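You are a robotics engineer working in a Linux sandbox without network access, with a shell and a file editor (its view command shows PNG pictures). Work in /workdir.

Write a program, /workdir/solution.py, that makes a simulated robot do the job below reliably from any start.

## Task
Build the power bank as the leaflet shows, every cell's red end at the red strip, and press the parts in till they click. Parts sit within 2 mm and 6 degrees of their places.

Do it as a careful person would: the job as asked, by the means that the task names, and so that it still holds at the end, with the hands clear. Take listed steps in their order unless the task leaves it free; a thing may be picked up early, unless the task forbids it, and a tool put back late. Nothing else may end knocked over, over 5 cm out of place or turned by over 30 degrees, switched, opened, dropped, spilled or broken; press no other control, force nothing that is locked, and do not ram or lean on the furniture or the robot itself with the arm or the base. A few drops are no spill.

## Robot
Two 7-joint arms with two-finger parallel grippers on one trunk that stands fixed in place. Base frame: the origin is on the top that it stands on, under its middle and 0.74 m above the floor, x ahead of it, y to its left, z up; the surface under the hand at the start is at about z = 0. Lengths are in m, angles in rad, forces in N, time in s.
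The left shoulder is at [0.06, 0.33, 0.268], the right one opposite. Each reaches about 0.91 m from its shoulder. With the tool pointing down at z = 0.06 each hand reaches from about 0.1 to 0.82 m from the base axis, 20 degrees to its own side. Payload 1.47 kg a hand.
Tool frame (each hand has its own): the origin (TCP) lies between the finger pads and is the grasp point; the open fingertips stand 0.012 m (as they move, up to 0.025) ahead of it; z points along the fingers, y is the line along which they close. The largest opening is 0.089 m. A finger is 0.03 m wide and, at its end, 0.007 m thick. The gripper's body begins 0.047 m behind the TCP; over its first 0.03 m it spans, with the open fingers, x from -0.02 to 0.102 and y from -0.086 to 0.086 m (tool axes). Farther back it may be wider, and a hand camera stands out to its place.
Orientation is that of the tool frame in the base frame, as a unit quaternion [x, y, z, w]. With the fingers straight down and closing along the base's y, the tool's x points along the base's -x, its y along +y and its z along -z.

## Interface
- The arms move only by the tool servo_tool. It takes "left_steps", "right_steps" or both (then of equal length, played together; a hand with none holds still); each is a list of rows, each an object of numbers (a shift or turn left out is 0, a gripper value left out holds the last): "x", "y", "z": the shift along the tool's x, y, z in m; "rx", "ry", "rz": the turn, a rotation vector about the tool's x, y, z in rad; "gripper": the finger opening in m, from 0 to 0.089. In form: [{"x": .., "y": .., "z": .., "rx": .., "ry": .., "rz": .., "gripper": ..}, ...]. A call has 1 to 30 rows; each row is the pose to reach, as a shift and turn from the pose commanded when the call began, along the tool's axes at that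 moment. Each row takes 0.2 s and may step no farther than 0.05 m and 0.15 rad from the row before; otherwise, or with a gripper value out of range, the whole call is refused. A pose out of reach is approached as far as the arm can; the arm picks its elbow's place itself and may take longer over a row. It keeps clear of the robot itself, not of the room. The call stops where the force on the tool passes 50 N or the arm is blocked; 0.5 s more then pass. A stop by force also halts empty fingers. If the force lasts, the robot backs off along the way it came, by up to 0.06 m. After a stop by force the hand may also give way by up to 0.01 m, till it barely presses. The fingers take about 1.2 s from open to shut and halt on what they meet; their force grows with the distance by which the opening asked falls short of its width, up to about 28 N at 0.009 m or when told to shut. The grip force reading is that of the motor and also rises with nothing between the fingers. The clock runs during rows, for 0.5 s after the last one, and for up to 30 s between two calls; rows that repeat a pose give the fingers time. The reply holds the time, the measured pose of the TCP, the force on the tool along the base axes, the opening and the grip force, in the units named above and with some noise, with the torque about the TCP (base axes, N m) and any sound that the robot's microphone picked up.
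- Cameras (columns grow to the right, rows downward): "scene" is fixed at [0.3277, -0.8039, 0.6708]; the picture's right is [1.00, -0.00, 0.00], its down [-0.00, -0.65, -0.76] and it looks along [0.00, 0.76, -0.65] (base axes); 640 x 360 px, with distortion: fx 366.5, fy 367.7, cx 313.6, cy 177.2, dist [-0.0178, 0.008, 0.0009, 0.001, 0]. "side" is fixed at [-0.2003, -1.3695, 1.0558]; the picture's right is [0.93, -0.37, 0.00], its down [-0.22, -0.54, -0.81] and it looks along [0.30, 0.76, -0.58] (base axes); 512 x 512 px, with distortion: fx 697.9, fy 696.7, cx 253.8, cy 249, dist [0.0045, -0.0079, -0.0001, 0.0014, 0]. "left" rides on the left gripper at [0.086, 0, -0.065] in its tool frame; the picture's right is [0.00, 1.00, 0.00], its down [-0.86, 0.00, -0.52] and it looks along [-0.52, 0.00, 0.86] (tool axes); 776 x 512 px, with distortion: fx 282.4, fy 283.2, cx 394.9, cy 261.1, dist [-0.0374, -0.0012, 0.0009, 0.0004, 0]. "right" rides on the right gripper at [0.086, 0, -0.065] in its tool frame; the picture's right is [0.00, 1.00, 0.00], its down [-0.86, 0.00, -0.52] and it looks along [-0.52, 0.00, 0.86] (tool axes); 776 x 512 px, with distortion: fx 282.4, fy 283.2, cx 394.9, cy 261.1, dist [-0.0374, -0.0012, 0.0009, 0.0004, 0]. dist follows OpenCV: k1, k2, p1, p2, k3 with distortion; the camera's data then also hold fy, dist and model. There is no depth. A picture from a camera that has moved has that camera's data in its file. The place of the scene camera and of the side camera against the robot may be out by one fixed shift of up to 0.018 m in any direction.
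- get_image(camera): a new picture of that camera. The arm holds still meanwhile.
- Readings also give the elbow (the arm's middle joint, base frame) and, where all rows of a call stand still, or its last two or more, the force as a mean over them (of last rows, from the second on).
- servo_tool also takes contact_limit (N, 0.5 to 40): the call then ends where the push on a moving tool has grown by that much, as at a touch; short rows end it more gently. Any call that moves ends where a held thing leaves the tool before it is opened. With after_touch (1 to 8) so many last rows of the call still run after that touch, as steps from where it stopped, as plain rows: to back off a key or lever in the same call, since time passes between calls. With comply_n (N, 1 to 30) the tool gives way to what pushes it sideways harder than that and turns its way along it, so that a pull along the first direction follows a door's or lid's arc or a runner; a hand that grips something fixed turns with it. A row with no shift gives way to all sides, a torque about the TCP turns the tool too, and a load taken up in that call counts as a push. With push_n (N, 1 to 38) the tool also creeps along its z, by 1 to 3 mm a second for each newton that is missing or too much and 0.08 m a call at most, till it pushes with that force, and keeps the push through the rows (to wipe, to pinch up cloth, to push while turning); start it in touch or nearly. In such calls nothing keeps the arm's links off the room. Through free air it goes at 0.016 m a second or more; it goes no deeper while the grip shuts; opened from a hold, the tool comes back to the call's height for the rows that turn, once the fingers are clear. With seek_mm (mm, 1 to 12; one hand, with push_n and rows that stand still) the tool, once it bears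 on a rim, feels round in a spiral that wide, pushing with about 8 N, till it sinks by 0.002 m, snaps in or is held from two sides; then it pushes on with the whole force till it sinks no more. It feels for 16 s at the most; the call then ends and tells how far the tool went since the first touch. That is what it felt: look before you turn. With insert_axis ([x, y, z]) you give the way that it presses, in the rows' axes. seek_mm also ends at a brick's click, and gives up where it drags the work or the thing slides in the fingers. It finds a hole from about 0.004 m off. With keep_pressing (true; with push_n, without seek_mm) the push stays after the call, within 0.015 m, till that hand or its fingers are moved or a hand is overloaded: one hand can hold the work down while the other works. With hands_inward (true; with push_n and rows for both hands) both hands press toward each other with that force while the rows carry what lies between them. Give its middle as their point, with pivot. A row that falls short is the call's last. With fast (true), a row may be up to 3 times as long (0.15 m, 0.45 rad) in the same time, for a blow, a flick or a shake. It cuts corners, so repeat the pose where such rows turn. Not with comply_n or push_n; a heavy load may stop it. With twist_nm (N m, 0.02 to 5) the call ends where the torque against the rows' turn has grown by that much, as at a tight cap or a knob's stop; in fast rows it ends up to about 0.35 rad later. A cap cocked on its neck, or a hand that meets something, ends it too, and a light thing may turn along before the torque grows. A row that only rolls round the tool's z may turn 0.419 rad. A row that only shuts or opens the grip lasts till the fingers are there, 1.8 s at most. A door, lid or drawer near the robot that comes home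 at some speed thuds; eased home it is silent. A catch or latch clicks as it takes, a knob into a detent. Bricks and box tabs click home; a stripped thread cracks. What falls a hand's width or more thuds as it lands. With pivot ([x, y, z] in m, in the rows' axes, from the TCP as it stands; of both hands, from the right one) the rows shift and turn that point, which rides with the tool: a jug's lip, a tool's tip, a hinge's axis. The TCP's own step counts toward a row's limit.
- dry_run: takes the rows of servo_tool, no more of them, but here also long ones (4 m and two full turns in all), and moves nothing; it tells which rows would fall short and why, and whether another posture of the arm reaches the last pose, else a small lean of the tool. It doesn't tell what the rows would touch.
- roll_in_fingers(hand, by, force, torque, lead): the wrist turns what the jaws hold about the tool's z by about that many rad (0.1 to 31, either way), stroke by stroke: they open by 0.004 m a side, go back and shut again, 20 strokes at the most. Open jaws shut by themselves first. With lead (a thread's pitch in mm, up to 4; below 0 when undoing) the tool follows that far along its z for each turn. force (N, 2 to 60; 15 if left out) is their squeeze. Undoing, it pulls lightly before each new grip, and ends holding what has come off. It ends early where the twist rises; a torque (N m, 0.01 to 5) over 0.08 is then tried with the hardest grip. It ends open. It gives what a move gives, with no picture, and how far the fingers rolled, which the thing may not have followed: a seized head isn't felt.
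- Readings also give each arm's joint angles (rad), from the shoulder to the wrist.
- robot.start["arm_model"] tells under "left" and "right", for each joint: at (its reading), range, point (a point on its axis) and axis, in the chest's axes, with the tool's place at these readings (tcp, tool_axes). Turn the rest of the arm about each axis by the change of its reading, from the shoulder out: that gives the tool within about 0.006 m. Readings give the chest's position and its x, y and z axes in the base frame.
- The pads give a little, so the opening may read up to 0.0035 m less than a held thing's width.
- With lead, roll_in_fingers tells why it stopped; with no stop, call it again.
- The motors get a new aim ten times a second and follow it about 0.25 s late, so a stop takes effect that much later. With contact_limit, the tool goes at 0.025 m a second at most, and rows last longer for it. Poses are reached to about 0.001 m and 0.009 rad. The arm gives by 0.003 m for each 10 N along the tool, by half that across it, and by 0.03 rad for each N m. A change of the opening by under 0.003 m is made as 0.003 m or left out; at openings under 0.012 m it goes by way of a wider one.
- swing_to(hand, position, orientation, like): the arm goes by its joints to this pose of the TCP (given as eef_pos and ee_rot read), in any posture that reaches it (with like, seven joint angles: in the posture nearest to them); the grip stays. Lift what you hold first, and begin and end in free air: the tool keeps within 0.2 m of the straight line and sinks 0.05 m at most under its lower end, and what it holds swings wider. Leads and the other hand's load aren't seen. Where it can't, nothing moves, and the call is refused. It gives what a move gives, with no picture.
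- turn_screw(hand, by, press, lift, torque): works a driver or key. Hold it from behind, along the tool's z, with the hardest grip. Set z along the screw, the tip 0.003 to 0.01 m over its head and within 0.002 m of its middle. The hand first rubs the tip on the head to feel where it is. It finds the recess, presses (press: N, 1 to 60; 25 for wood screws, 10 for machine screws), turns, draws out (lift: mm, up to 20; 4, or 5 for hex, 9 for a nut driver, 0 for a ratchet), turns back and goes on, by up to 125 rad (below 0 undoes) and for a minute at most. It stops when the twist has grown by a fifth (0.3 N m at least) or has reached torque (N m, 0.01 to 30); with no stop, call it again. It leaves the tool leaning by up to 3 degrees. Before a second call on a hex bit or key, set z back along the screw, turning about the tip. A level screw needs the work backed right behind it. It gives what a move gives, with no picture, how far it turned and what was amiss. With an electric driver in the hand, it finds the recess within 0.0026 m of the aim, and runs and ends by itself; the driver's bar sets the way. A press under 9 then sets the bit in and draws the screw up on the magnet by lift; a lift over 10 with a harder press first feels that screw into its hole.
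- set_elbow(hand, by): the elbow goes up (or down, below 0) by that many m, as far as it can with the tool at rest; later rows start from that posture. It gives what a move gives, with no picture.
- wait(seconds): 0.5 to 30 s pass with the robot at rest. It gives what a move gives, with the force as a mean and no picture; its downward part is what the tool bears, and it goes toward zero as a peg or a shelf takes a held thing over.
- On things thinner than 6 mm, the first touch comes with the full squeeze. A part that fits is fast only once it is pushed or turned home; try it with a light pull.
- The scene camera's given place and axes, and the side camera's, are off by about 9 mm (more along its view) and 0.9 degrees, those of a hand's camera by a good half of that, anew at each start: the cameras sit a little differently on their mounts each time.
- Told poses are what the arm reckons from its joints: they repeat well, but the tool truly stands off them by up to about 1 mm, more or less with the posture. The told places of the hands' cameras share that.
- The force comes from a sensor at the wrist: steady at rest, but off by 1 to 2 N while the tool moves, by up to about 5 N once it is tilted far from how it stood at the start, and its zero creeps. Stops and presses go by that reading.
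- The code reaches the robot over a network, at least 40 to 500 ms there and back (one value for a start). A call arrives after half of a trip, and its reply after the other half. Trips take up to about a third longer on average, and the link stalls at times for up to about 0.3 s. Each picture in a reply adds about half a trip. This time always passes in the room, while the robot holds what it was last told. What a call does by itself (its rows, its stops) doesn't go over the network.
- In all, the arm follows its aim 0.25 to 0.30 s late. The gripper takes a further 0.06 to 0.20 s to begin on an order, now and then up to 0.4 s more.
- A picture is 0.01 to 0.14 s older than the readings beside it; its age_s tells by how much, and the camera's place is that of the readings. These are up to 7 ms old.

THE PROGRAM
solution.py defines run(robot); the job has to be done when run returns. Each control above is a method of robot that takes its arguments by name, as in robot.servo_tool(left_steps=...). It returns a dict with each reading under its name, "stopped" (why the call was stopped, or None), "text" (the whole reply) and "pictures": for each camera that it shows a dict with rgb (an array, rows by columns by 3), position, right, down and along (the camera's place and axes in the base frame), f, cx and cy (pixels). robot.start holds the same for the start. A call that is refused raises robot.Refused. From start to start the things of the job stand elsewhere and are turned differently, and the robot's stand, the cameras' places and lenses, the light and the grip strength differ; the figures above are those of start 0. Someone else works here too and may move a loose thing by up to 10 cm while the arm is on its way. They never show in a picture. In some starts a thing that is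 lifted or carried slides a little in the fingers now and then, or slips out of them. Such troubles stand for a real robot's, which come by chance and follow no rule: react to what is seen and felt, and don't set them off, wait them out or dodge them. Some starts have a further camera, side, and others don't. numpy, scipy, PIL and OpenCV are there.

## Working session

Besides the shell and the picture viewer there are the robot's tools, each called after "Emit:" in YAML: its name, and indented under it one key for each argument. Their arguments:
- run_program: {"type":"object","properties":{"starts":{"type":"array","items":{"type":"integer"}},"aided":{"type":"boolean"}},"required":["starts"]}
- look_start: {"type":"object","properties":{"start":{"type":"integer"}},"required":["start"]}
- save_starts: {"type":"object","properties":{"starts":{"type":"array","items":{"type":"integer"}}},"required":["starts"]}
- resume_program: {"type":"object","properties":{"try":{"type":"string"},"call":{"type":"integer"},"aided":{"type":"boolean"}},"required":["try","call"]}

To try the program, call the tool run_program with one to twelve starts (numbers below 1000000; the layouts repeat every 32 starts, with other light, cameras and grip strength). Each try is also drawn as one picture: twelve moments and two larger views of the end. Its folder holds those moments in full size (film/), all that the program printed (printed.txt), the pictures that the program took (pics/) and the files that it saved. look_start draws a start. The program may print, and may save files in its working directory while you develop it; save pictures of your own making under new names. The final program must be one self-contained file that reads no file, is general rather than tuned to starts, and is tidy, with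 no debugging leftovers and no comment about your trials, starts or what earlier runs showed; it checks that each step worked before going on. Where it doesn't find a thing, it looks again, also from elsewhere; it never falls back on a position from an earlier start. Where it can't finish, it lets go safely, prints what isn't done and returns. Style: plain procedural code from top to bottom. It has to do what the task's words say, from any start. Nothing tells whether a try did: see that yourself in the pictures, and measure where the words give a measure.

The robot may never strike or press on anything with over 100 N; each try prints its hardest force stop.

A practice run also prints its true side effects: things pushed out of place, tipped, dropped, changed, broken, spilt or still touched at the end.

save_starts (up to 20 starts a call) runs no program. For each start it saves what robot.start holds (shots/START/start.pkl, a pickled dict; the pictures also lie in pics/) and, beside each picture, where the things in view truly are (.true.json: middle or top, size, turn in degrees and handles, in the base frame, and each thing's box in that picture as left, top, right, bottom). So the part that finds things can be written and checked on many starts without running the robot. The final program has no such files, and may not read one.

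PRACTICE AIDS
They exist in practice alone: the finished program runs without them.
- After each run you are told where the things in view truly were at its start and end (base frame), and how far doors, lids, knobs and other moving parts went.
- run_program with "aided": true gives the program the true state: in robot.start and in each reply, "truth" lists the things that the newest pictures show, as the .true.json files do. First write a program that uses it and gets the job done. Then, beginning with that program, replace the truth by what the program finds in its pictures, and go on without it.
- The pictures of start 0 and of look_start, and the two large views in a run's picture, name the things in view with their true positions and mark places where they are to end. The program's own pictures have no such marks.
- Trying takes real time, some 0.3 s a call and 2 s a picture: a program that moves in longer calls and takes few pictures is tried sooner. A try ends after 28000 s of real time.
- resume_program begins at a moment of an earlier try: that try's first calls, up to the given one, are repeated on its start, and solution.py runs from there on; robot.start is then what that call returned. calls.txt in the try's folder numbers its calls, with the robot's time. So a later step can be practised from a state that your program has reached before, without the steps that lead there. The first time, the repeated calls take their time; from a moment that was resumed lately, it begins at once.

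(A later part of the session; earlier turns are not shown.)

```bash
cd /workdir; mkdir -p v; cat > mont.py <<'E'
import sys,cv2,numpy as np
def mont(files,cols,scale=1.0,labels=None):
    ims=[cv2.imread(f) if isinstance(f,str) else f for f in files]
    h=max(i.shape[0] for i in ims); w=max(i.shape[1] for i in ims)
    out=np.zeros(((len(ims)+cols-1)//cols*h,cols*w,3),np.uint8)
    for k,i in enumerate(ims):
        i=i.copy()
        if labels: cv2.putText(i,str(labels[k]),(5,20),0,0.7,(0,255,255),2)
        out[k//cols*h:k//cols*h+i.shape[0],k%cols*w:k%cols*w+i.shape[1]]=i
    if scale!=1: out=cv2.resize(out,None,fx=scale,fy=scale,interpolation=cv2.INTER_AREA if scale<1 else cv2.INTER_CUBIC)
    return out
E
python3 -c "
from mont import *
cv2.imwrite('v/a.jpg',mont([f'shots/{s}/pics/000_scene.png' for s in range(0,12)],3,1,list(range(12))))
"
python3 - <<'E'
import json,pickle
for s in range(32):
    d=pickle.load(open(f'shots/{s}/start.pkl','rb'))
    th={}
    for c in ['scene','right','left','side']:
        try: t=json.load(open(f'shots/{s}/pics/000_{c}.true.json'))['things']
        except: continue
        for x in t: th[(x['name'],tuple(x['centre']))]=x
    print(s,list(d['pictures']),d['left_eef_pos'],d['right_eef_pos'],len(th))
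    print('   ',' | '.join(f"{k[0].split()[0][:3]}{k[0].split()[-1][:3]} {k[1][0]:.2f},{k[1][1]:.2f},{int(k[1][2]*1000)} {x['yaw']:.0f}" for k,x in th.items()))
E
```

```text
0 ['scene', 'right', 'left', 'side'] [0.3731, 0.273, 0.337] [0.385, -0.0736, 0.2895] 16
    redstr 0.44,0.28,13 -90 | whistr 0.40,0.28,13 -90 | orapla 0.27,-0.45,14 -78 | whilen 0.24,-0.35,14 -78 | purpan 0.25,-0.40,14 -78 | grecel 0.16,0.46,9 31 | grecel 0.17,0.41,9 131 | grecel 0.34,0.35,13 -10 | grecel 0.36,0.32,13 15 | grecel 0.28,0.26,14 90 | grecel 0.28,0.23,14 -90 | grecel 0.28,0.20,14 90 | grecel 0.28,0.14,13 -104 | bluboa 0.22,-0.25,20 -78 | chadis 0.23,-0.30,14 -78 | yelbar 0.30,-0.33,16 -78
1 ['scene', 'right', 'left', 'side'] [0.0686, 0.7301, 0.3561] [0.4613, 0.0396, 0.2542] 16
    redstr 0.44,0.58,13 -90 | whistr 0.40,0.58,13 -90 | orapla 0.17,-0.15,14 -83 | whilen 0.15,-0.04,14 -83 | purpan 0.15,-0.10,14 -83 | grecel 0.15,0.67,9 84 | grecel 0.27,0.73,13 -169 | grecel 0.31,0.65,15 -64 | grecel 0.08,0.49,9 140 | grecel 0.28,0.56,14 90 | grecel 0.25,0.53,14 -93 | grecel 0.16,0.51,9 -179 | grecel 0.22,0.39,9 93 | bluboa 0.13,0.06,20 -83 | chadis 0.14,0.01,14 -83 | yelbar 0.21,-0.03,16 -83
2 ['scene', 'right', 'left', 'side'] [0.4665, 0.2547, 0.2833] [0.4463, -0.1217, 0.2717] 16
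    redstr 0.47,0.26,13 -98 | whistr 0.43,0.27,13 -98 | orapla 0.32,-0.48,14 -70 | whilen 0.27,-0.39,14 -70 | purpan 0.29,-0.44,14 -70 | grecel 0.34,0.40,16 20 | grecel 0.20,0.39,9 42 | grecel 0.32,0.33,14 -98 | grecel 0.32,0.30,14 -98 | grecel 0.31,0.27,14 82 | grecel 0.23,0.28,9 -177 | grecel 0.30,0.20,14 82 | grecel 0.17,0.21,9 -85 | bluboa 0.24,-0.29,20 -70 | chadis 0.26,-0.34,14 -70 | yelbar 0.33,-0.36,16 -70
3 ['scene', 'right', 'left', 'side'] [0.568, 0.3295, 0.2541] [0.4327, -0.1636, 0.2885] 16
    redstr 0.49,0.30,13 -89 | whistr 0.45,0.30,13 -89 | orapla 0.21,-0.41,14 -109 | whilen 0.24,-0.31,14 -109 | purpan 0.22,-0.36,14 -109 | grecel 0.21,0.44,9 117 | grecel 0.33,0.38,14 91 | grecel 0.33,0.35,14 -89 | grecel 0.22,0.31,9 -122 | grecel 0.13,0.22,9 -172 | grecel 0.33,0.24,14 -89 | grecel 0.35,0.19,16 -34 | grecel 0.12,0.01,9 -19 | bluboa 0.27,-0.21,20 -109 | chadis 0.26,-0.26,14 -109 | yelbar 0.30,-0.33,16 -109
4 ['scene', 'right', 'left', 'side'] [0.4254, 0.1823, 0.2596] [0.3806, -0.095, 0.3042] 16
    redstr 0.45,0.31,13 -88 | whistr 0.41,0.31,13 -88 | orapla 0.29,-0.47,14 -70 | whilen 0.24,-0.38,14 -70 | purpan 0.26,-0.43,14 -70 | grecel 0.24,0.46,9 -76 | grecel 0.29,0.39,14 92 | grecel 0.20,0.35,11 86 | grecel 0.34,0.31,13 6 | grecel 0.12,0.19,9 18 | grecel 0.28,0.26,16 41 | grecel 0.19,0.17,9 -64 | grecel 0.15,0.00,9 -106 | bluboa 0.21,-0.28,20 -70 | chadis 0.23,-0.33,14 -70 | yelbar 0.30,-0.35,16 -70
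5 ['scene', 'right', 'left', 'side'] [0.1865, 0.7101, 0.339] [0.3882, 0.0521, 0.3553] 16
    redstr 0.43,0.46,13 -85 | whistr 0.39,0.46,13 -85 | orapla 0.20,-0.30,14 -103 | whilen 0.22,-0.20,14 -103 | purpan 0.21,-0.25,14 -103 | grecel 0.29,0.57,14 99 | grecel 0.27,0.53,14 95 | grecel 0.09,0.56,9 -149 | grecel 0.00,0.43,9 -47 | grecel 0.30,0.49,13 100 | grecel 0.35,0.43,13 -138 | grecel 0.28,0.36,14 95 | grecel 0.15,0.15,9 89 | bluboa 0.24,-0.09,20 -103 | chadis 0.23,-0.15,14 -103 | yelbar 0.28,-0.20,16 -103
6 ['scene', 'right', 'left', 'side'] [0.3515, 0.5363, 0.3386] [0.3889, 0.0452, 0.287] 16
    redstr 0.44,0.37,13 -87 | whistr 0.40,0.37,13 -87 | orapla 0.28,-0.34,14 -83 | whilen 0.26,-0.23,14 -83 | purpan 0.27,-0.28,14 -83 | grecel 0.13,0.46,9 -13 | grecel 0.22,0.57,9 -55 | grecel 0.32,0.48,13 121 | grecel 0.28,0.38,14 -87 | grecel 0.14,0.41,9 154 | grecel 0.29,0.31,14 -87 | grecel 0.20,0.30,11 -94 | grecel 0.29,0.25,14 -87 | bluboa 0.25,-0.13,20 -83 | chadis 0.26,-0.18,14 -83 | yelbar 0.32,-0.22,16 -83
7 ['scene', 'right', 'left', 'side'] [0.4492, 0.2691, 0.2804] [0.4465, -0.1216, 0.2513] 16
    redstr 0.48,0.27,13 -90 | whistr 0.44,0.27,13 -90 | orapla 0.28,-0.43,14 -98 | whilen 0.29,-0.32,14 -98 | purpan 0.28,-0.37,14 -98 | grecel 0.21,0.33,9 63 | grecel 0.22,0.30,11 -98 | grecel 0.33,0.29,16 -109 | grecel 0.40,0.25,13 -172 | grecel 0.32,0.25,14 90 | grecel 0.29,0.17,15 -116 | grecel 0.20,0.20,9 123 | grecel 0.23,0.07,9 -59 | bluboa 0.30,-0.22,20 -98 | chadis 0.29,-0.27,14 -98 | yelbar 0.35,-0.33,16 -98
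8 ['scene', 'right', 'left', 'side'] [0.4996, 0.0009, 0.2651] [0.0893, -0.7293, 0.3233] 16
    redstr 0.43,0.08,13 -87 | whistr 0.39,0.07,13 -87 | orapla 0.22,-0.68,14 -78 | whilen 0.19,-0.58,14 -78 | purpan 0.20,-0.63,14 -78 | grecel 0.28,0.17,13 -90 | grecel 0.38,0.26,9 4 | grecel 0.27,0.12,14 -87 | grecel 0.27,0.09,14 -87 | grecel 0.27,0.05,14 93 | grecel 0.27,0.02,14 -87 | grecel 0.28,-0.02,14 93 | grecel 0.28,-0.05,14 -87 | bluboa 0.17,-0.48,20 -78 | chadis 0.18,-0.53,14 -78 | yelbar 0.25,-0.56,16 -78
9 ['scene', 'right', 'left', 'side'] [0.3861, -0.0652, 0.3284] [0.0687, -0.7308, 0.3115] 16
    redstr 0.31,0.08,13 -89 | whistr 0.27,0.07,13 -89 | orapla 0.25,-0.63,14 -101 | whilen 0.26,-0.53,14 -101 | purpan 0.25,-0.58,14 -101 | grecel 0.21,0.24,11 -165 | grecel 0.11,0.18,14 -119 | grecel 0.15,0.12,14 -89 | grecel 0.15,0.09,14 -89 | grecel 0.15,0.06,14 91 | grecel 0.18,0.00,14 -97 | grecel 0.10,-0.06,13 132 | grecel 0.21,-0.10,9 113 | bluboa 0.28,-0.43,20 -101 | chadis 0.27,-0.48,14 -101 | yelbar 0.33,-0.54,16 -101
10 ['scene', 'right', 'left', 'side'] [0.0686, 0.7306, 0.3077] [0.3871, 0.059, 0.3417] 16
    redstr 0.44,0.58,13 -90 | whistr 0.40,0.58,13 -90 | orapla 0.18,-0.16,14 -78 | whilen 0.16,-0.06,14 -78 | purpan 0.17,-0.11,14 -78 | grecel 0.28,0.76,9 -117 | grecel 0.28,0.80,9 -76 | grecel 0.28,0.63,14 -90 | grecel 0.18,0.67,9 -36 | grecel 0.05,0.47,9 -100 | grecel 0.28,0.53,14 -90 | grecel 0.28,0.49,14 90 | grecel 0.28,0.46,14 -90 | bluboa 0.13,0.05,20 -78 | chadis 0.15,-0.01,14 -78 | yelbar 0.22,-0.04,16 -78
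11 ['scene', 'right', 'left', 'side'] [0.39, -0.0323, 0.2824] [0.068, -0.7304, 0.354] 16
    redstr 0.42,0.05,13 -84 | whistr 0.38,0.04,13 -84 | orapla 0.11,-0.65,14 -109 | whilen 0.14,-0.55,14 -109 | purpan 0.12,-0.59,14 -109 | grecel 0.25,0.15,14 -84 | grecel 0.16,0.05,11 -89 | grecel 0.17,0.11,12 -88 | grecel 0.26,0.05,14 -84 | grecel 0.30,-0.00,14 125 | grecel 0.17,0.02,11 -49 | grecel 0.13,-0.04,9 169 | grecel 0.07,-0.21,9 175 | bluboa 0.17,-0.45,20 -109 | chadis 0.15,-0.50,14 -109 | yelbar 0.20,-0.56,16 -109
12 ['scene', 'right', 'left', 'side'] [0.4103, 0.2145, 0.3281] [0.375, -0.1148, 0.3271] 16
    redstr 0.46,0.26,13 -96 | whistr 0.42,0.27,13 -96 | orapla 0.27,-0.47,14 -90 | whilen 0.27,-0.36,14 -90 | purpan 0.27,-0.41,14 -90 | grecel 0.41,0.48,9 30 | grecel 0.17,0.42,9 143 | grecel 0.30,0.33,14 -96 | grecel 0.30,0.30,14 -96 | grecel 0.37,0.22,13 173 | grecel 0.25,0.26,13 -112 | grecel 0.23,0.12,11 -164 | grecel 0.20,0.19,11 -82 | bluboa 0.27,-0.26,20 -90 | chadis 0.27,-0.31,14 -90 | yelbar 0.33,-0.36,16 -90
13 ['scene', 'right', 'left', 'side'] [0.3639, 0.5265, 0.3573] [0.4872, 0.0578, 0.266] 16
    redstr 0.44,0.38,13 -90 | whistr 0.40,0.38,13 -90 | orapla 0.27,-0.39,14 -76 | whilen 0.24,-0.29,14 -76 | purpan 0.25,-0.34,14 -76 | grecel 0.35,0.58,9 -38 | grecel 0.16,0.54,9 111 | grecel 0.35,0.47,13 28 | grecel 0.24,0.48,14 69 | grecel 0.23,0.40,13 -5 | grecel 0.36,0.34,13 -42 | grecel 0.28,0.35,16 161 | grecel 0.06,0.21,9 95 | bluboa 0.21,-0.19,20 -76 | chadis 0.23,-0.24,14 -76 | yelbar 0.30,-0.27,16 -76
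14 ['scene', 'right', 'left', 'side'] [0.3886, -0.0485, 0.2814] [0.068, -0.7305, 0.3212] 16
    redstr 0.46,0.09,13 -94 | whistr 0.42,0.09,13 -94 | orapla 0.26,-0.69,14 -81 | whilen 0.24,-0.58,14 -81 | purpan 0.24,-0.64,14 -81 | grecel 0.36,0.20,13 37 | grecel 0.15,0.17,9 4 | grecel 0.31,0.15,14 -94 | grecel 0.30,0.12,14 -94 | grecel 0.12,0.04,9 -79 | grecel 0.30,0.05,14 -94 | grecel 0.30,-0.05,11 106 | grecel 0.06,-0.13,9 -93 | bluboa 0.22,-0.48,20 -81 | chadis 0.23,-0.53,14 -81 | yelbar 0.30,-0.57,16 -81
15 ['scene', 'right', 'left', 'side'] [0.3831, 0.3719, 0.2985] [0.4617, -0.0296, 0.2889] 16
    redstr 0.46,0.33,13 -90 | whistr 0.42,0.33,13 -90 | orapla 0.20,-0.42,14 -90 | whilen 0.19,-0.31,14 -90 | purpan 0.19,-0.36,14 -90 | grecel 0.19,0.52,9 159 | grecel 0.28,0.43,13 -96 | grecel 0.35,0.42,13 157 | grecel 0.30,0.35,14 -90 | grecel 0.21,0.35,11 97 | grecel 0.27,0.22,13 -82 | grecel 0.17,0.21,9 137 | grecel 0.39,0.21,13 -3 | bluboa 0.19,-0.21,20 -90 | chadis 0.19,-0.26,14 -90 | yelbar 0.25,-0.31,16 -90
16 ['scene', 'right', 'left', 'side'] [0.3655, 0.1403, 0.3216] [0.4009, -0.2309, 0.3112] 16
    redstr 0.48,0.24,13 -83 | whistr 0.45,0.23,13 -83 | orapla 0.21,-0.51,14 -95 | whilen 0.21,-0.41,14 -95 | purpan 0.21,-0.46,14 -95 | grecel 0.33,0.42,9 -125 | grecel 0.32,0.30,14 97 | grecel 0.08,0.16,9 161 | grecel 0.31,0.25,16 123 | grecel 0.33,0.20,14 97 | grecel 0.18,0.11,9 -109 | grecel 0.24,-0.01,9 176 | grecel 0.18,-0.00,9 -135 | bluboa 0.22,-0.30,20 -95 | chadis 0.22,-0.35,14 -95 | yelbar 0.28,-0.41,16 -95
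17 ['scene', 'right', 'left', 'side'] [0.4626, -0.0026, 0.3505] [0.0859, -0.7301, 0.3061] 16
    redstr 0.44,0.08,13 -90 | whistr 0.40,0.08,13 -90 | orapla 0.17,-0.66,14 -98 | whilen 0.17,-0.55,14 -98 | purpan 0.17,-0.60,14 -98 | grecel 0.40,0.31,9 -61 | grecel 0.25,0.24,11 30 | grecel 0.35,0.17,13 14 | grecel 0.28,0.10,14 -90 | grecel 0.28,0.06,14 90 | grecel 0.28,-0.00,15 108 | grecel 0.15,0.07,9 26 | grecel 0.28,-0.04,14 -90 | bluboa 0.19,-0.45,20 -98 | chadis 0.18,-0.50,14 -98 | yelbar 0.24,-0.56,16 -98
18 ['scene', 'right', 'left', 'side'] [0.4446, 0.1292, 0.2567] [0.4063, -0.2216, 0.315] 16
    redstr 0.47,0.16,13 -96 | whistr 0.43,0.16,13 -96 | orapla 0.20,-0.53,14 -87 | whilen 0.19,-0.43,14 -87 | purpan 0.19,-0.48,14 -87 | grecel 0.34,0.37,9 126 | grecel 0.32,0.26,14 84 | grecel 0.13,0.18,9 121 | grecel 0.31,0.19,14 -96 | grecel 0.37,0.17,13 2 | grecel 0.31,0.12,14 -96 | grecel 0.31,0.04,15 -18 | grecel 0.40,0.01,9 -96 | bluboa 0.18,-0.33,20 -87 | chadis 0.19,-0.38,14 -87 | yelbar 0.25,-0.42,16 -87
19 ['scene', 'right', 'left', 'side'] [0.4052, 0.2231, 0.2968] [0.3762, -0.1093, 0.3159] 16
    redstr 0.45,0.29,13 -90 | whistr 0.41,0.29,13 -90 | orapla 0.19,-0.43,14 -115 | whilen 0.23,-0.33,14 -115 | purpan 0.21,-0.38,14 -115 | grecel 0.17,0.41,9 35 | grecel 0.29,0.38,14 90 | grecel 0.29,0.34,14 -90 | grecel 0.34,0.30,13 107 | grecel 0.17,0.35,9 139 | grecel 0.10,0.14,9 32 | grecel 0.35,0.18,13 -54 | grecel 0.20,0.10,9 -119 | bluboa 0.28,-0.24,20 -115 | chadis 0.25,-0.29,14 -115 | yelbar 0.29,-0.36,16 -115
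20 ['scene', 'right', 'left', 'side'] [0.3864, -0.0636, 0.343] [0.0683, -0.7306, 0.3462] 16
    redstr 0.46,0.10,13 -85 | whistr 0.42,0.09,13 -85 | orapla 0.28,-0.66,14 -92 | whilen 0.28,-0.55,14 -92 | purpan 0.28,-0.60,14 -92 | grecel 0.29,0.20,14 -85 | grecel 0.30,0.17,14 95 | grecel 0.14,0.05,9 166 | grecel 0.19,0.06,9 -176 | grecel 0.30,0.06,14 95 | grecel 0.07,-0.11,9 -108 | grecel 0.17,-0.20,9 153 | grecel 0.09,-0.18,9 -75 | bluboa 0.28,-0.45,20 -92 | chadis 0.28,-0.50,14 -92 | yelbar 0.34,-0.55,16 -92
21 ['scene', 'right', 'left', 'side'] [0.4624, -0.0083, 0.2601] [0.3537, -0.3935, 0.3547] 16
    redstr 0.44,0.08,13 -90 | whistr 0.40,0.08,13 -90 | orapla 0.23,-0.64,14 -100 | whilen 0.24,-0.54,14 -100 | purpan 0.23,-0.59,14 -100 | grecel 0.10,0.17,9 151 | grecel 0.18,0.26,9 -2 | grecel 0.28,0.13,14 -90 | grecel 0.36,0.13,13 -169 | grecel 0.28,0.06,14 90 | grecel 0.28,0.03,14 -90 | grecel 0.15,0.02,9 -168 | grecel 0.28,-0.04,14 -90 | bluboa 0.26,-0.43,20 -100 | chadis 0.25,-0.49,14 -100 | yelbar 0.31,-0.54,16 -100
22 ['scene', 'right', 'left', 'side'] [0.5195, -0.0404, 0.2619] [0.0957, -0.7288, 0.3561] 16
    redstr 0.45,0.12,13 -89 | whistr 0.41,0.12,13 -89 | orapla 0.15,-0.63,14 -102 | whilen 0.17,-0.53,14 -102 | purpan 0.16,-0.58,14 -102 | grecel 0.32,0.26,12 6 | grecel 0.18,0.15,9 30 | grecel 0.29,0.17,14 -89 | grecel 0.13,0.07,9 -60 | grecel 0.29,0.10,14 91 | grecel 0.29,0.06,14 -89 | grecel 0.18,-0.11,9 79 | grecel 0.30,-0.07,9 82 | bluboa 0.19,-0.42,20 -102 | chadis 0.18,-0.48,14 -102 | yelbar 0.23,-0.54,16 -102
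23 ['scene', 'right', 'left', 'side'] [0.3856, -0.0672, 0.3061] [0.0679, -0.7304, 0.3322] 16
    redstr 0.42,0.04,13 -90 | whistr 0.38,0.04,13 -90 | orapla 0.17,-0.75,14 -60 | whilen 0.11,-0.66,14 -60 | purpan 0.13,-0.71,14 -60 | grecel 0.27,0.23,9 0 | grecel 0.26,0.12,14 90 | grecel 0.12,0.11,9 29 | grecel 0.11,0.05,9 -177 | grecel 0.31,0.03,13 99 | grecel 0.26,-0.01,14 -90 | grecel 0.26,-0.07,15 69 | grecel 0.05,-0.19,9 -41 | bluboa 0.06,-0.57,20 -60 | chadis 0.08,-0.62,14 -60 | yelbar 0.16,-0.63,16 -60
24 ['scene', 'right', 'left', 'side'] [0.0681, 0.7303, 0.2511] [0.386, 0.0667, 0.2959] 16
    redstr 0.49,0.59,13 -97 | whistr 0.45,0.60,13 -97 | orapla 0.15,-0.12,14 -106 | whilen 0.17,-0.02,14 -106 | purpan 0.16,-0.07,14 -106 | grecel 0.35,0.73,14 -97 | grecel 0.25,0.73,11 60 | grecel 0.33,0.68,14 -106 | grecel 0.35,0.59,13 84 | grecel 0.20,0.59,9 -12 | grecel 0.33,0.56,14 -97 | grecel 0.12,0.44,9 75 | grecel 0.20,0.33,9 -102 | bluboa 0.20,0.08,20 -106 | chadis 0.18,0.03,14 -106 | yelbar 0.23,-0.03,16 -106
25 ['scene', 'right', 'left', 'side'] [0.4628, 0.0102, 0.3129] [0.0844, -0.7297, 0.2687] 16
    redstr 0.36,0.11,13 -89 | whistr 0.32,0.11,13 -89 | orapla 0.27,-0.65,14 -97 | whilen 0.28,-0.54,14 -97 | purpan 0.27,-0.59,14 -97 | grecel 0.12,0.22,11 -85 | grecel 0.20,0.19,14 91 | grecel 0.09,0.17,9 -35 | grecel 0.21,0.12,14 -89 | grecel 0.12,0.08,11 -101 | grecel 0.21,0.06,14 -89 | grecel 0.22,-0.11,9 -26 | grecel 0.26,-0.01,13 -176 | bluboa 0.29,-0.44,20 -97 | chadis 0.28,-0.49,14 -97 | yelbar 0.34,-0.55,16 -97
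26 ['scene', 'right', 'left', 'side'] [0.4005, 0.3472, 0.2983] [0.3807, -0.0925, 0.3215] 16
    redstr 0.44,0.28,13 -90 | whistr 0.40,0.28,13 -90 | orapla 0.18,-0.40,14 -100 | whilen 0.19,-0.30,14 -100 | purpan 0.18,-0.35,14 -100 | grecel 0.36,0.50,9 72 | grecel 0.28,0.40,16 -48 | grecel 0.28,0.33,14 -90 | grecel 0.19,0.34,11 81 | grecel 0.29,0.28,13 -88 | grecel 0.22,0.22,13 -3 | grecel 0.28,0.19,14 90 | grecel 0.28,0.16,14 -90 | bluboa 0.21,-0.19,20 -100 | chadis 0.20,-0.25,14 -100 | yelbar 0.25,-0.30,16 -100
27 ['scene', 'right', 'left', 'side'] [0.4543, -0.0911, 0.2499] [0.0684, -0.7304, 0.3546] 16
    redstr 0.44,0.08,13 -90 | whistr 0.40,0.08,13 -90 | orapla 0.25,-0.68,14 -79 | whilen 0.23,-0.58,14 -79 | purpan 0.24,-0.63,14 -79 | grecel 0.30,0.21,16 136 | grecel 0.09,0.17,9 154 | grecel 0.28,0.13,14 -90 | grecel 0.10,0.04,9 -101 | grecel 0.20,0.05,12 -87 | grecel 0.22,-0.00,13 1 | grecel 0.15,-0.20,9 -153 | grecel 0.33,-0.02,13 153 | bluboa 0.21,-0.47,20 -79 | chadis 0.22,-0.53,14 -79 | yelbar 0.29,-0.56,16 -79
28 ['scene', 'right', 'left', 'side'] [0.4624, -0.0063, 0.3196] [0.3603, -0.2909, 0.332] 16
    redstr 0.47,0.08,13 -98 | whistr 0.43,0.09,13 -98 | orapla 0.17,-0.60,14 -109 | whilen 0.20,-0.50,14 -109 | purpan 0.18,-0.55,14 -109 | grecel 0.40,0.17,13 -8 | grecel 0.29,0.22,15 -59 | grecel 0.17,0.13,9 18 | grecel 0.31,0.12,14 -98 | grecel 0.31,0.09,14 82 | grecel 0.22,0.06,11 92 | grecel 0.09,-0.14,9 4 | grecel 0.32,0.00,14 93 | bluboa 0.23,-0.40,20 -109 | chadis 0.21,-0.46,14 -109 | yelbar 0.26,-0.52,16 -109
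29 ['scene', 'right', 'left', 'side'] [0.3872, -0.0564, 0.2794] [0.0891, -0.7289, 0.3435] 16
    redstr 0.47,0.07,13 -89 | whistr 0.43,0.07,13 -89 | orapla 0.21,-0.61,14 -107 | whilen 0.23,-0.50,14 -107 | purpan 0.22,-0.55,14 -107 | grecel 0.23,0.32,9 -120 | grecel 0.11,0.18,9 -101 | grecel 0.10,0.10,9 -179 | grecel 0.31,0.09,14 -89 | grecel 0.31,0.05,14 91 | grecel 0.31,0.02,14 -89 | grecel 0.19,-0.06,9 -108 | grecel 0.29,-0.04,15 -28 | bluboa 0.26,-0.40,20 -107 | chadis 0.25,-0.46,14 -107 | yelbar 0.29,-0.52,16 -107
30 ['scene', 'right', 'left', 'side'] [0.3546, 0.164, 0.3245] [0.3596, -0.155, 0.3426] 16
    redstr 0.47,0.24,13 -81 | whistr 0.43,0.24,13 -81 | orapla 0.19,-0.54,14 -96 | whilen 0.19,-0.43,14 -96 | purpan 0.19,-0.48,14 -96 | grecel 0.18,0.30,9 21 | grecel 0.28,0.37,13 0 | grecel 0.31,0.27,14 -81 | grecel 0.32,0.23,14 -81 | grecel 0.16,0.25,9 -54 | grecel 0.24,0.14,11 -84 | grecel 0.15,-0.02,9 -135 | grecel 0.39,0.09,13 -2 | bluboa 0.20,-0.33,20 -96 | chadis 0.20,-0.38,14 -96 | yelbar 0.26,-0.43,16 -96
31 ['scene', 'right', 'left', 'side'] [0.385, 0.2577, 0.3276] [0.3734, -0.1156, 0.3182] 16
    redstr 0.49,0.32,13 -81 | whistr 0.45,0.31,13 -81 | orapla 0.28,-0.44,14 -81 | whilen 0.26,-0.34,14 -81 | purpan 0.26,-0.39,14 -81 | grecel 0.38,0.53,9 -97 | grecel 0.32,0.37,14 99 | grecel 0.32,0.31,16 45 | grecel 0.17,0.32,9 13 | grecel 0.14,0.17,9 -42 | grecel 0.34,0.24,14 -81 | grecel 0.34,0.21,14 99 | grecel 0.42,0.23,13 -6 | bluboa 0.24,-0.23,20 -81 | chadis 0.25,-0.29,14 -81 | yelbar 0.32,-0.32,16 -81
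```

View /workdir/v/a.jpg

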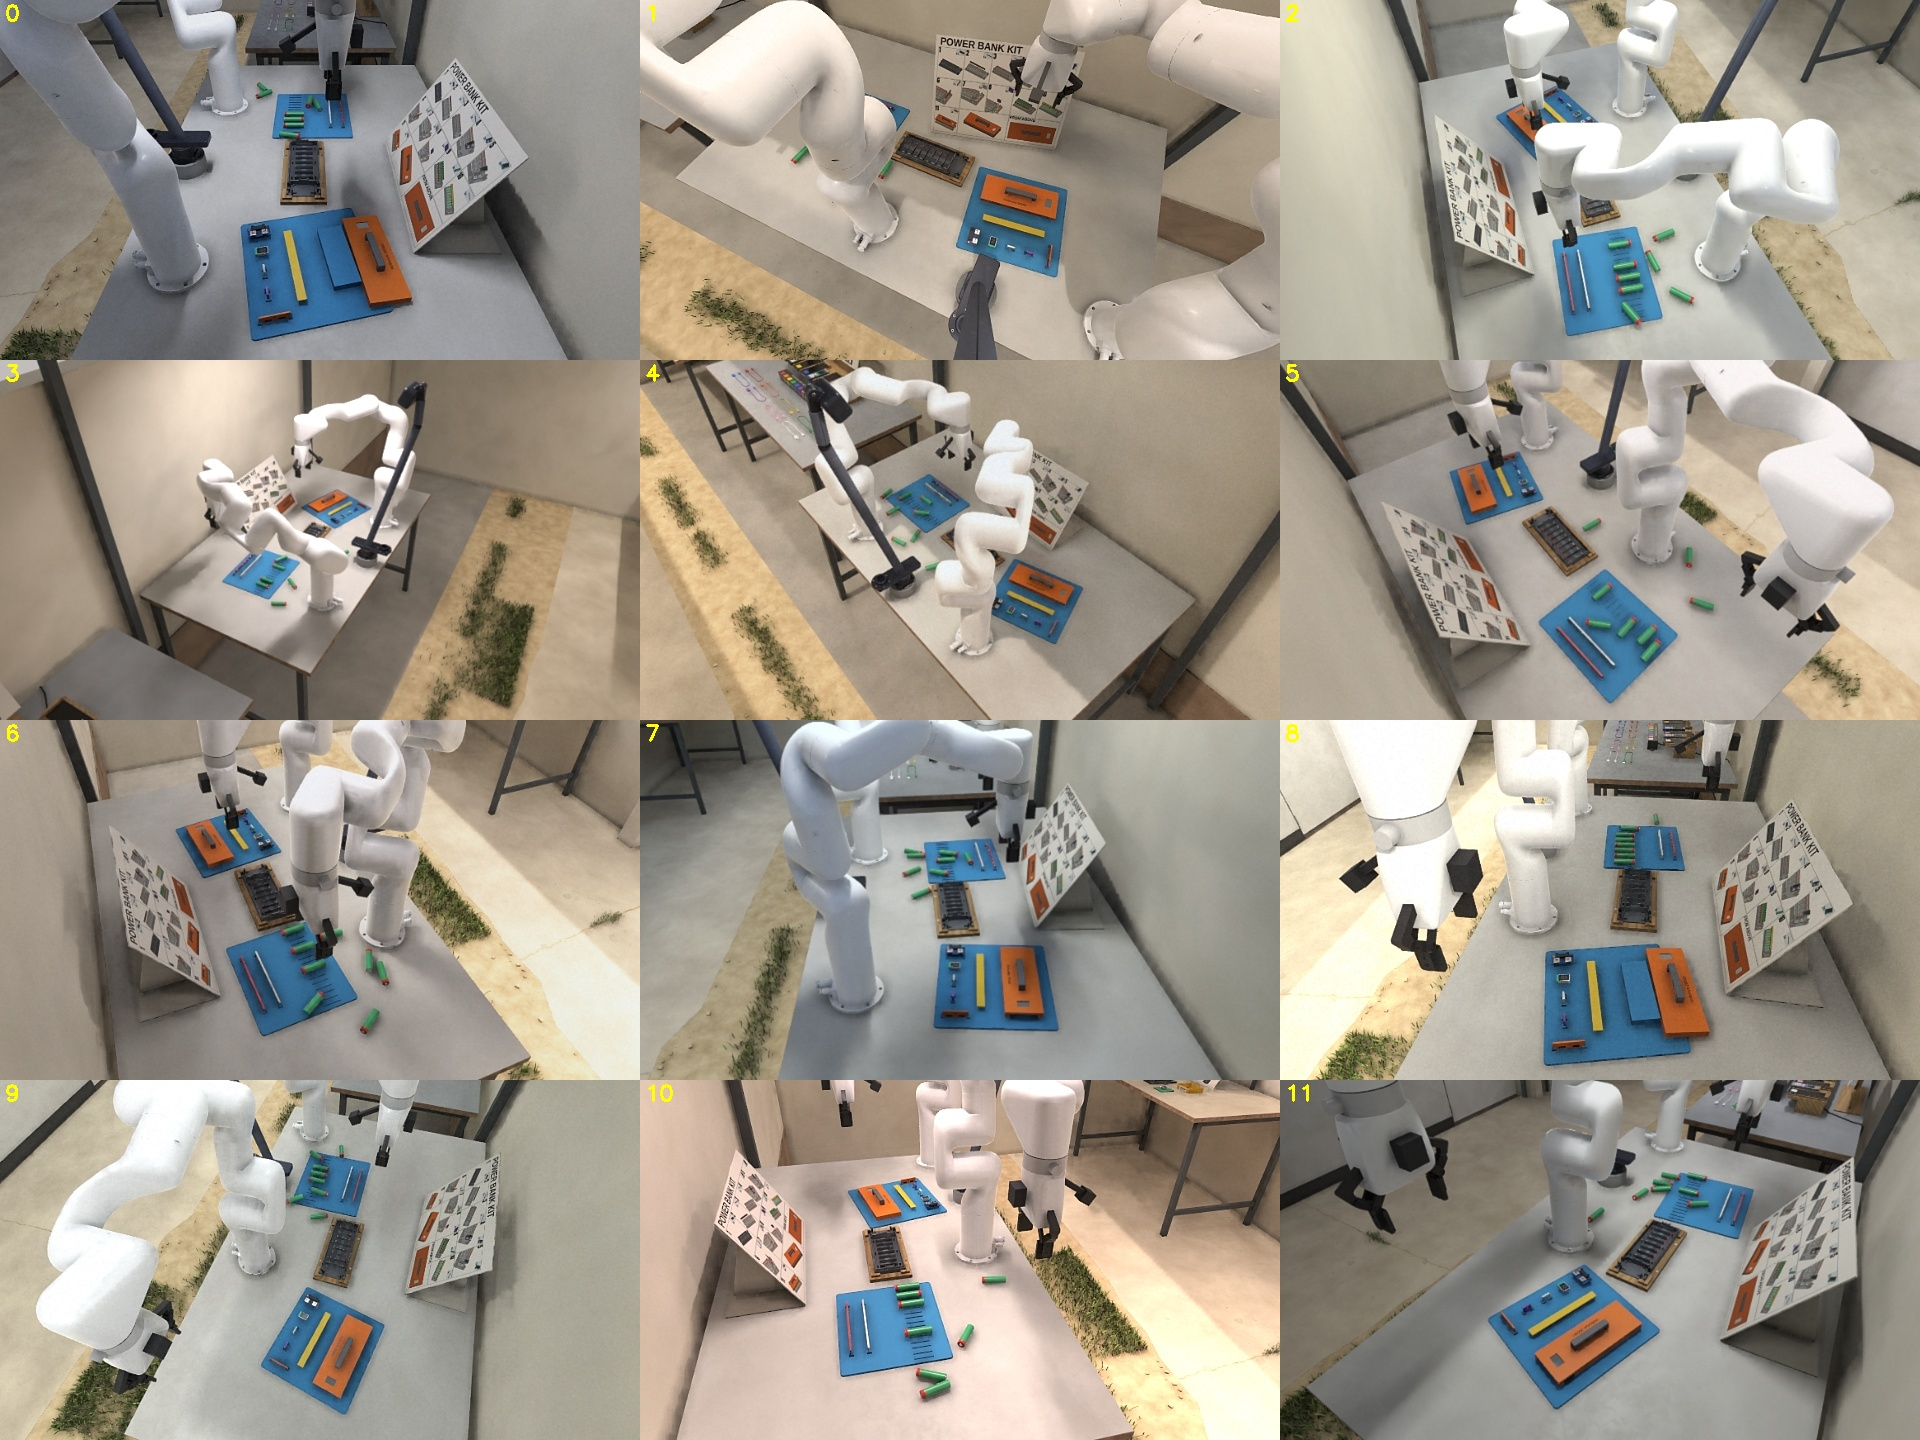

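```bash
cd /workdir; python3 -c "
from mont import *
cv2.imwrite('v/a.jpg',mont([f'shots/{s}/pics/000_scene.png' for s in range(12,32)],4,0.78,list(range(12,32))))
cv2.imwrite('v/b.jpg',mont([f'shots/{s}/pics/000_{c}.png' for s in range(0,6) for c in ['right','left']],4,0.62,[s for s in range(0,6) for c in 'ab']))
"

```

```text
(no output)
```

View /workdir/v/a.jpg

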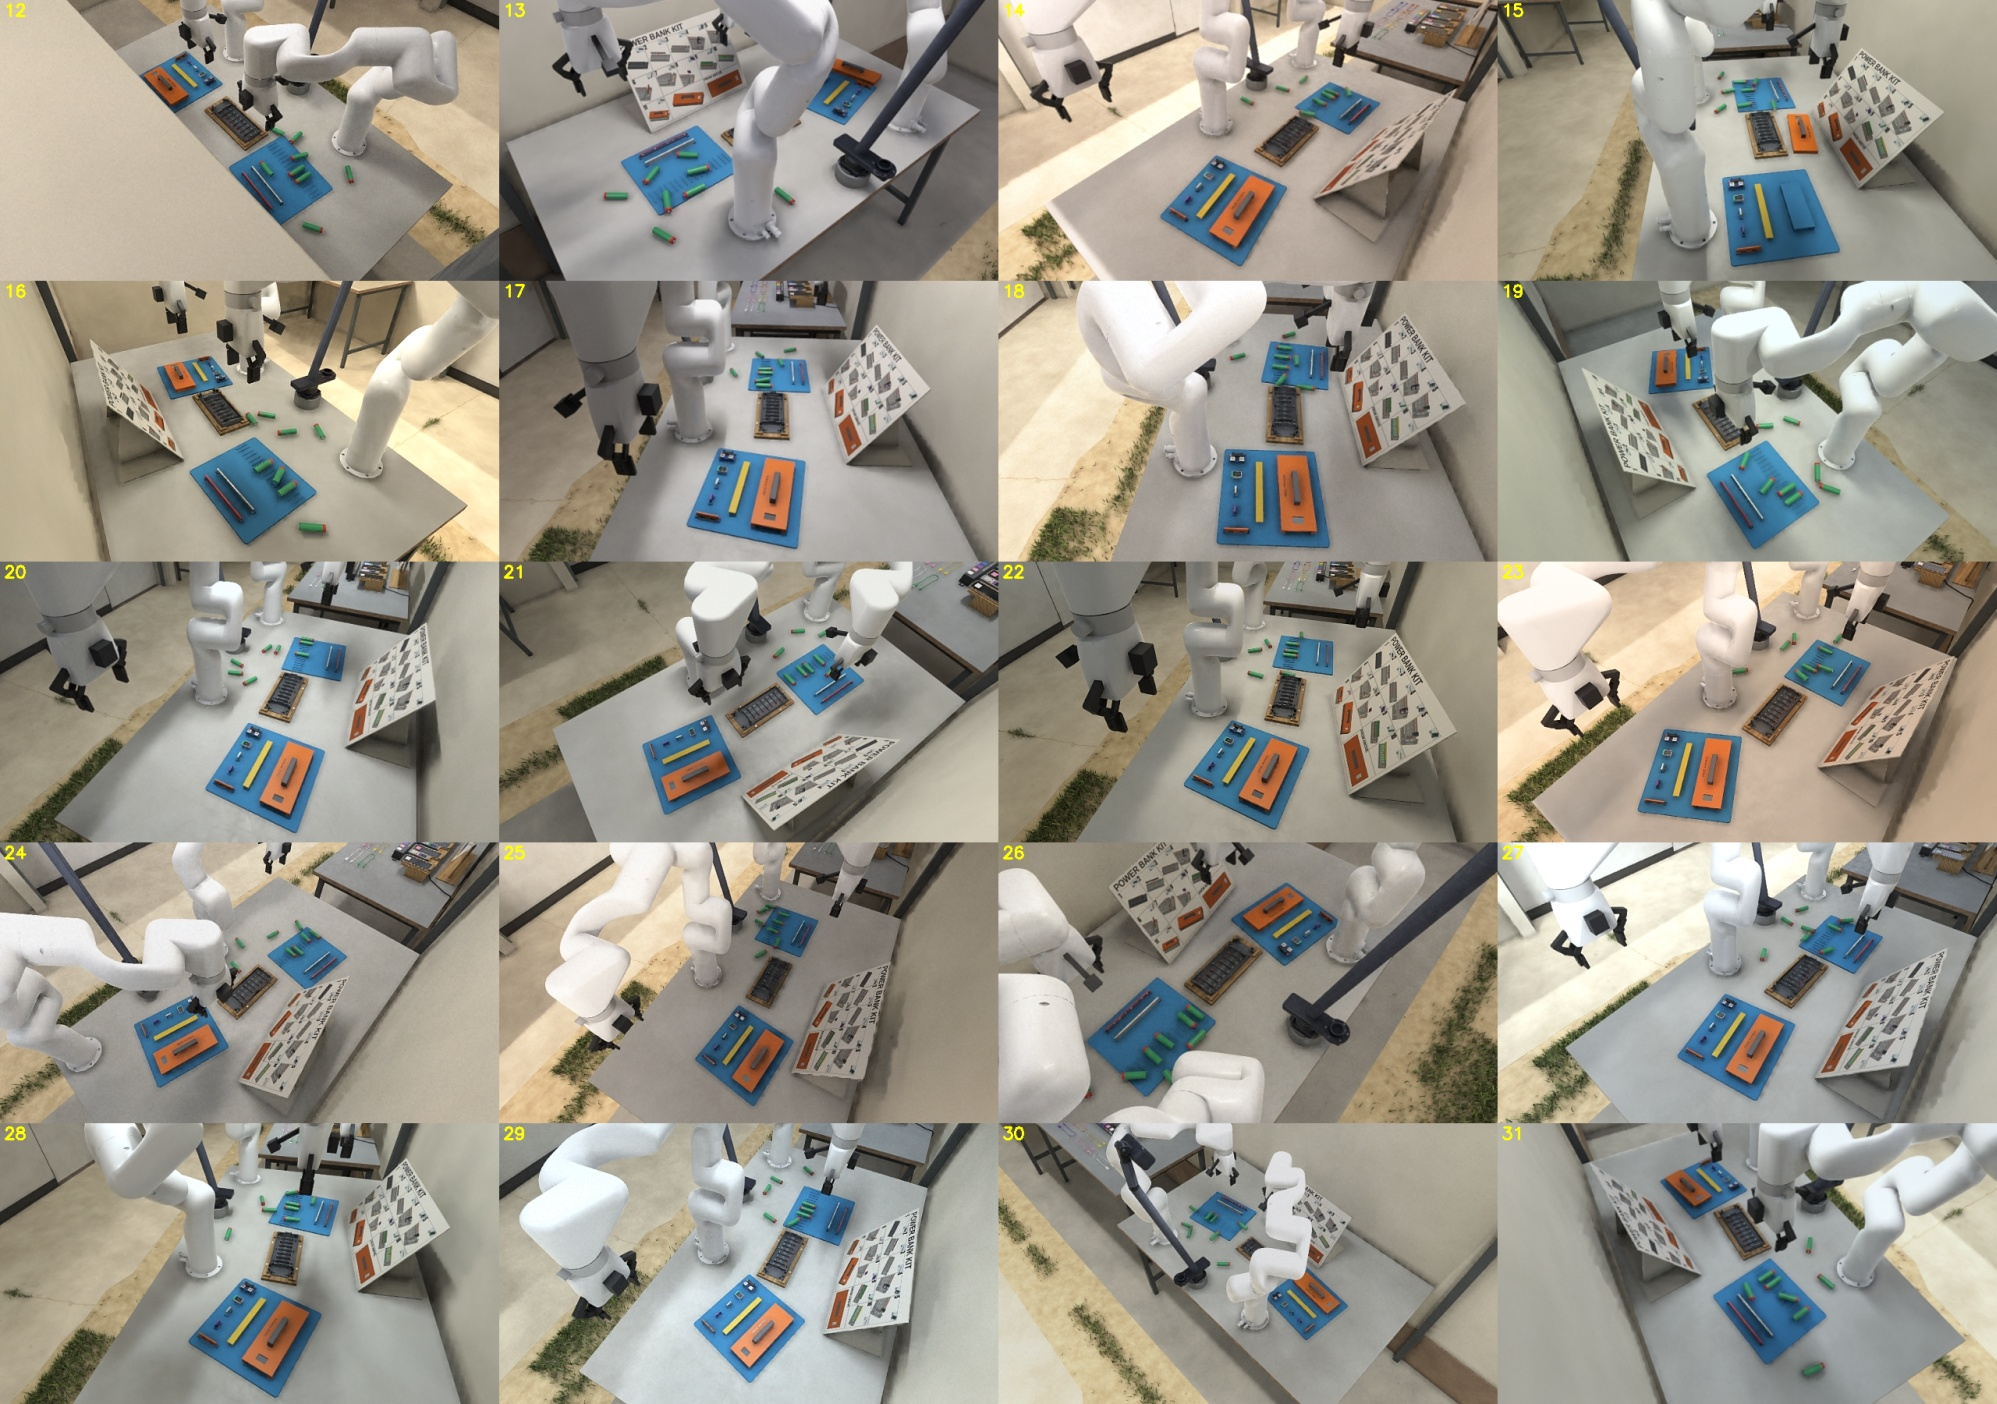

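View /workdir/v/b.jpg

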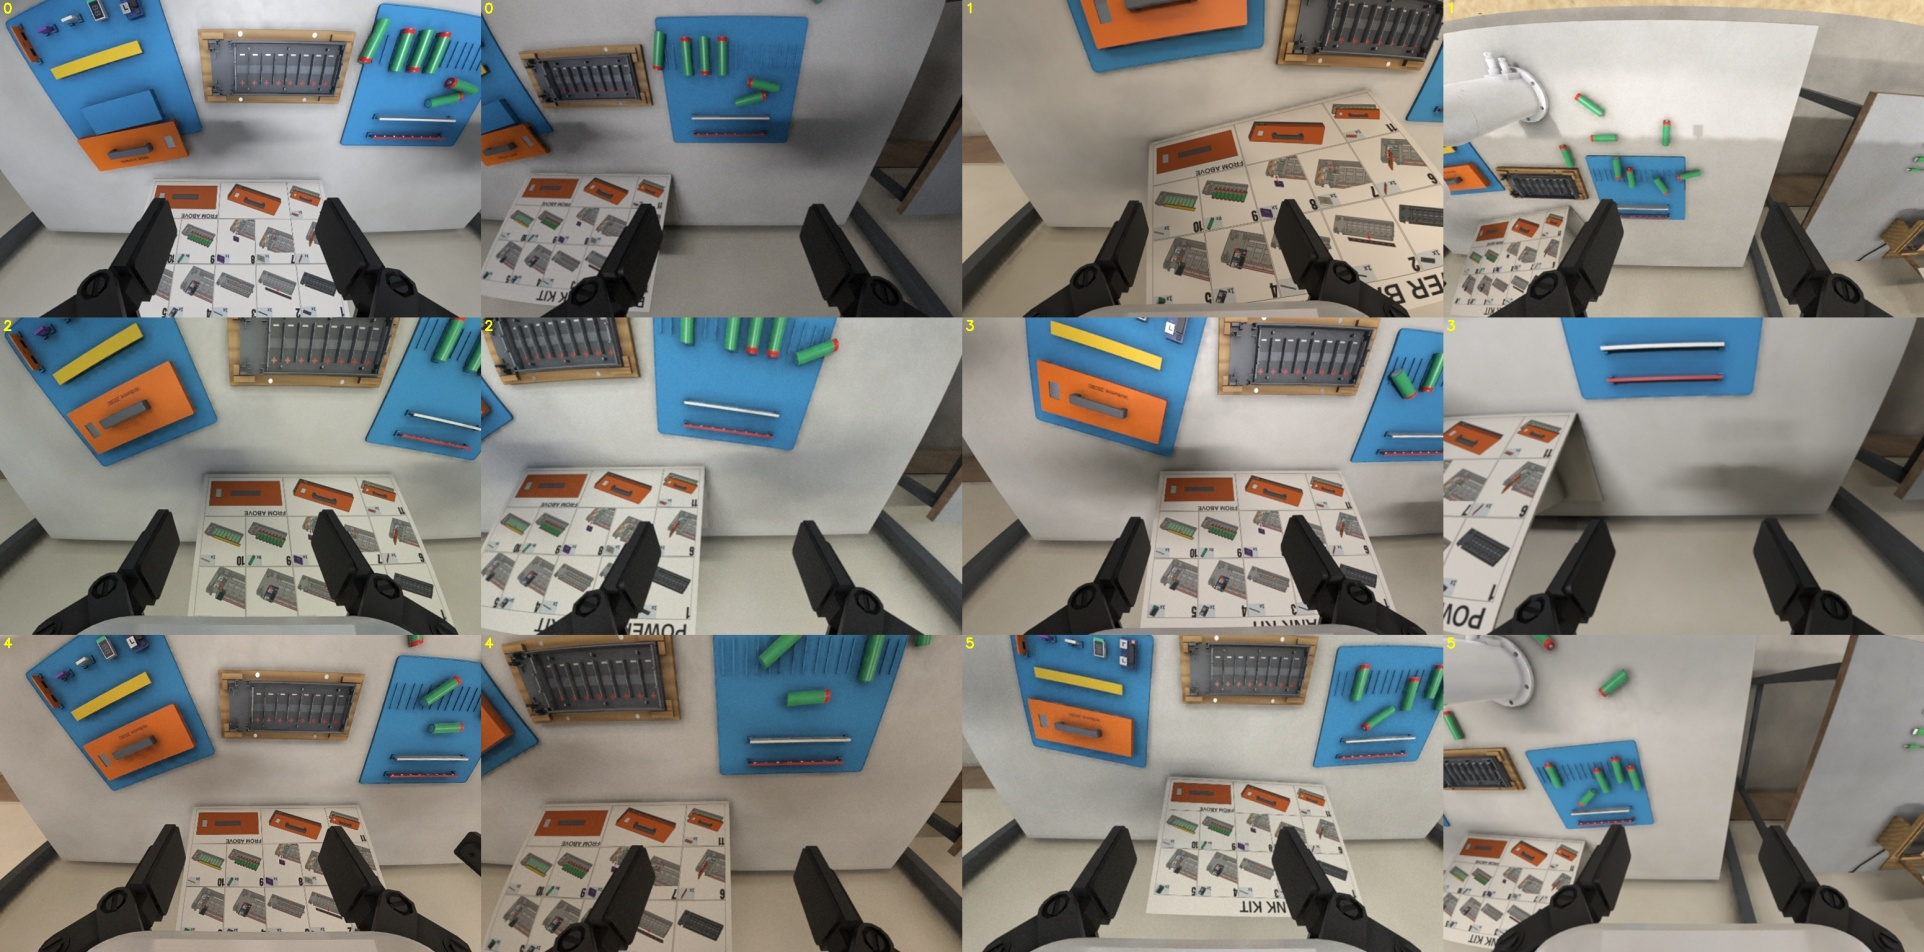

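Emit:
look_start:
  start: 7

```text
clock: 0.0
left_eef_pos: [0.4492, 0.2691, 0.2804]
left_ee_rot: [0.0, 1.0, 0.0, 0.0]
left_wrist_force: [0.0, 0.0, 0.0]
left_ft_torque: [0.0, 0.0, 0.0]
left_opening: 0.0887
left_gripper_force: 0.0
left_joint angles: [1.297, -0.536, -0.935, 2.159, -0.436, 1.344, -2.601]
left_elbow: [0.0681, 0.46, 0.5361]
right_eef_pos: [0.4465, -0.1216, 0.2513]
right_ee_rot: [0.0, 1.0, 0.0, 0.0]
right_wrist_force: [0.0, 0.0, 0.0]
right_ft_torque: [0.0, 0.0, 0.0]
right_opening: 0.0887
right_gripper_force: 0.0
right_joint angles: [0.642, -0.117, -0.141, 2.1, -0.017, 1.157, -2.632]
right_elbow: [0.078, -0.325, 0.5649]
chest position: [0.0001, -0.0, 0.2681]
chest axes: [[1.0, -0.0002, 0.0], [0.0002, 1.0, 0.0], [0.0, 0.0, 1.0]]
pictures: runs/003_start7/pics/000_scene.png, runs/003_start7/pics/000_right.png, runs/003_start7/pics/000_left.png, runs/003_start7/pics/000_side.png
```

```bash
cd /workdir; cat > lib0.py <<'E'
import numpy as np, cv2, pickle, time
from scipy.spatial.transform import Rotation as Rot
S={}
def DOWN(yaw=0.0,pitch=0.0):
    return Rot.from_euler('z',yaw).as_matrix()@np.diag([-1.,1,-1])@Rot.from_euler('y',pitch).as_matrix()
def init(robot):
    S['r']=robot; S['last']=robot.start; S['n']=0
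    for h in ('left','right'): S[h]=pose(h)
def pose(h):
    r=S['last']; return np.array(r[h+'_eef_pos']),Rot.from_quat(r[h+'_ee_rot']).as_matrix()
def rows_to(h,p,R,step=0.04,astep=0.14,grip=None,hold=0):
    p0,R0=S[h]
    d=R0.T@(np.array(p)-p0); w=Rot.from_matrix(R0.T@R).as_rotvec()
    n=max(1,int(np.ceil(max(np.linalg.norm(d)/step,np.linalg.norm(w)/astep))))
    rows=[]
    for k in list(range(1,n+1))+[n]*hold:
        r=dict(zip(('x','y','z','rx','ry','rz'),map(float,np.r_[d,w]*k/n)))
        if grip is not None: r['gripper']=grip
        rows.append(r)
    return rows
def move(h,p,R,step=0.04,grip=None,hold=0,**kw):
    rows=rows_to(h,p,R,step,grip=grip,hold=hold)
    r=S['r'].servo_tool(**{h+'_steps':rows},**kw)
    S['last']=r
    pm,Rm=pose(h)
    print('move',h,np.round(p,4),'err',np.round((pm-p)*1000,1),np.round(Rot.from_matrix(Rm@R.T).as_rotvec(),4),r['stopped'],'pics',list(r.get('pictures',{})),r['clock'])
    S[h]=(np.array(p),R) if not r['stopped'] else (pm,Rm)
    return r
def snap(cam,name):
    r=S['r'].get_image(camera=cam)
    pickle.dump(r,open(name+'.pkl','wb'))
    return r
E
cat > body.py <<'E'
def run(robot):
    init(robot)
    t=time.time()
    r=move('left',[0.3,0.45,0.3],DOWN())
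    print(r['text']); print([k for k in r]); print(time.time()-t)
    r=move('right',[0.33,-0.05,0.2],DOWN())
    r=snap('right','a0'); print(r['text']); print([k for k in r]);print(time.time()-t)
    move('right',[0.33,-0.05,0.1],DOWN()); snap('right','a1')
    move('right',[0.33,-0.05,0.06],DOWN()); snap('right','a2')
    move('right',[0.33,-0.09,0.06],DOWN()); snap('right','a3')
    move('right',[0.33,-0.12,0.07],DOWN(np.pi/2)); snap('right','a4')
    move('right',[0.33,-0.04,0.07],DOWN(np.pi/2)); snap('right','a5')
    move('right',[0.33,0.04,0.07],DOWN(np.pi/2)); snap('right','a6')
    move('right',[0.33,0.04,0.12],DOWN(0))
    for k,(x,y) in enumerate([(0.31,-0.22),(0.30,-0.30),(0.29,-0.40),(0.42,-0.33)]):
        move('right',[x,y,0.10],DOWN()); snap('right','b%d'%k)
    for k,(x,y) in enumerate([(0.31,-0.42),(0.31,-0.36),(0.31,-0.30),(0.31,-0.24)]):
        move('right',[x,y,0.05],DOWN()); snap('right','c%d'%k)
    move('right',[0.33,-0.3,0.2],DOWN())
    move('right',[0.45,-0.05,0.18],DOWN(0,-0.3)); snap('right','l0')
    move('right',[0.45,-0.05,0.18],DOWN(0,0.3)); snap('right','l1')
E
cat lib0.py body.py > solution.py
```

```text
(no output)
```

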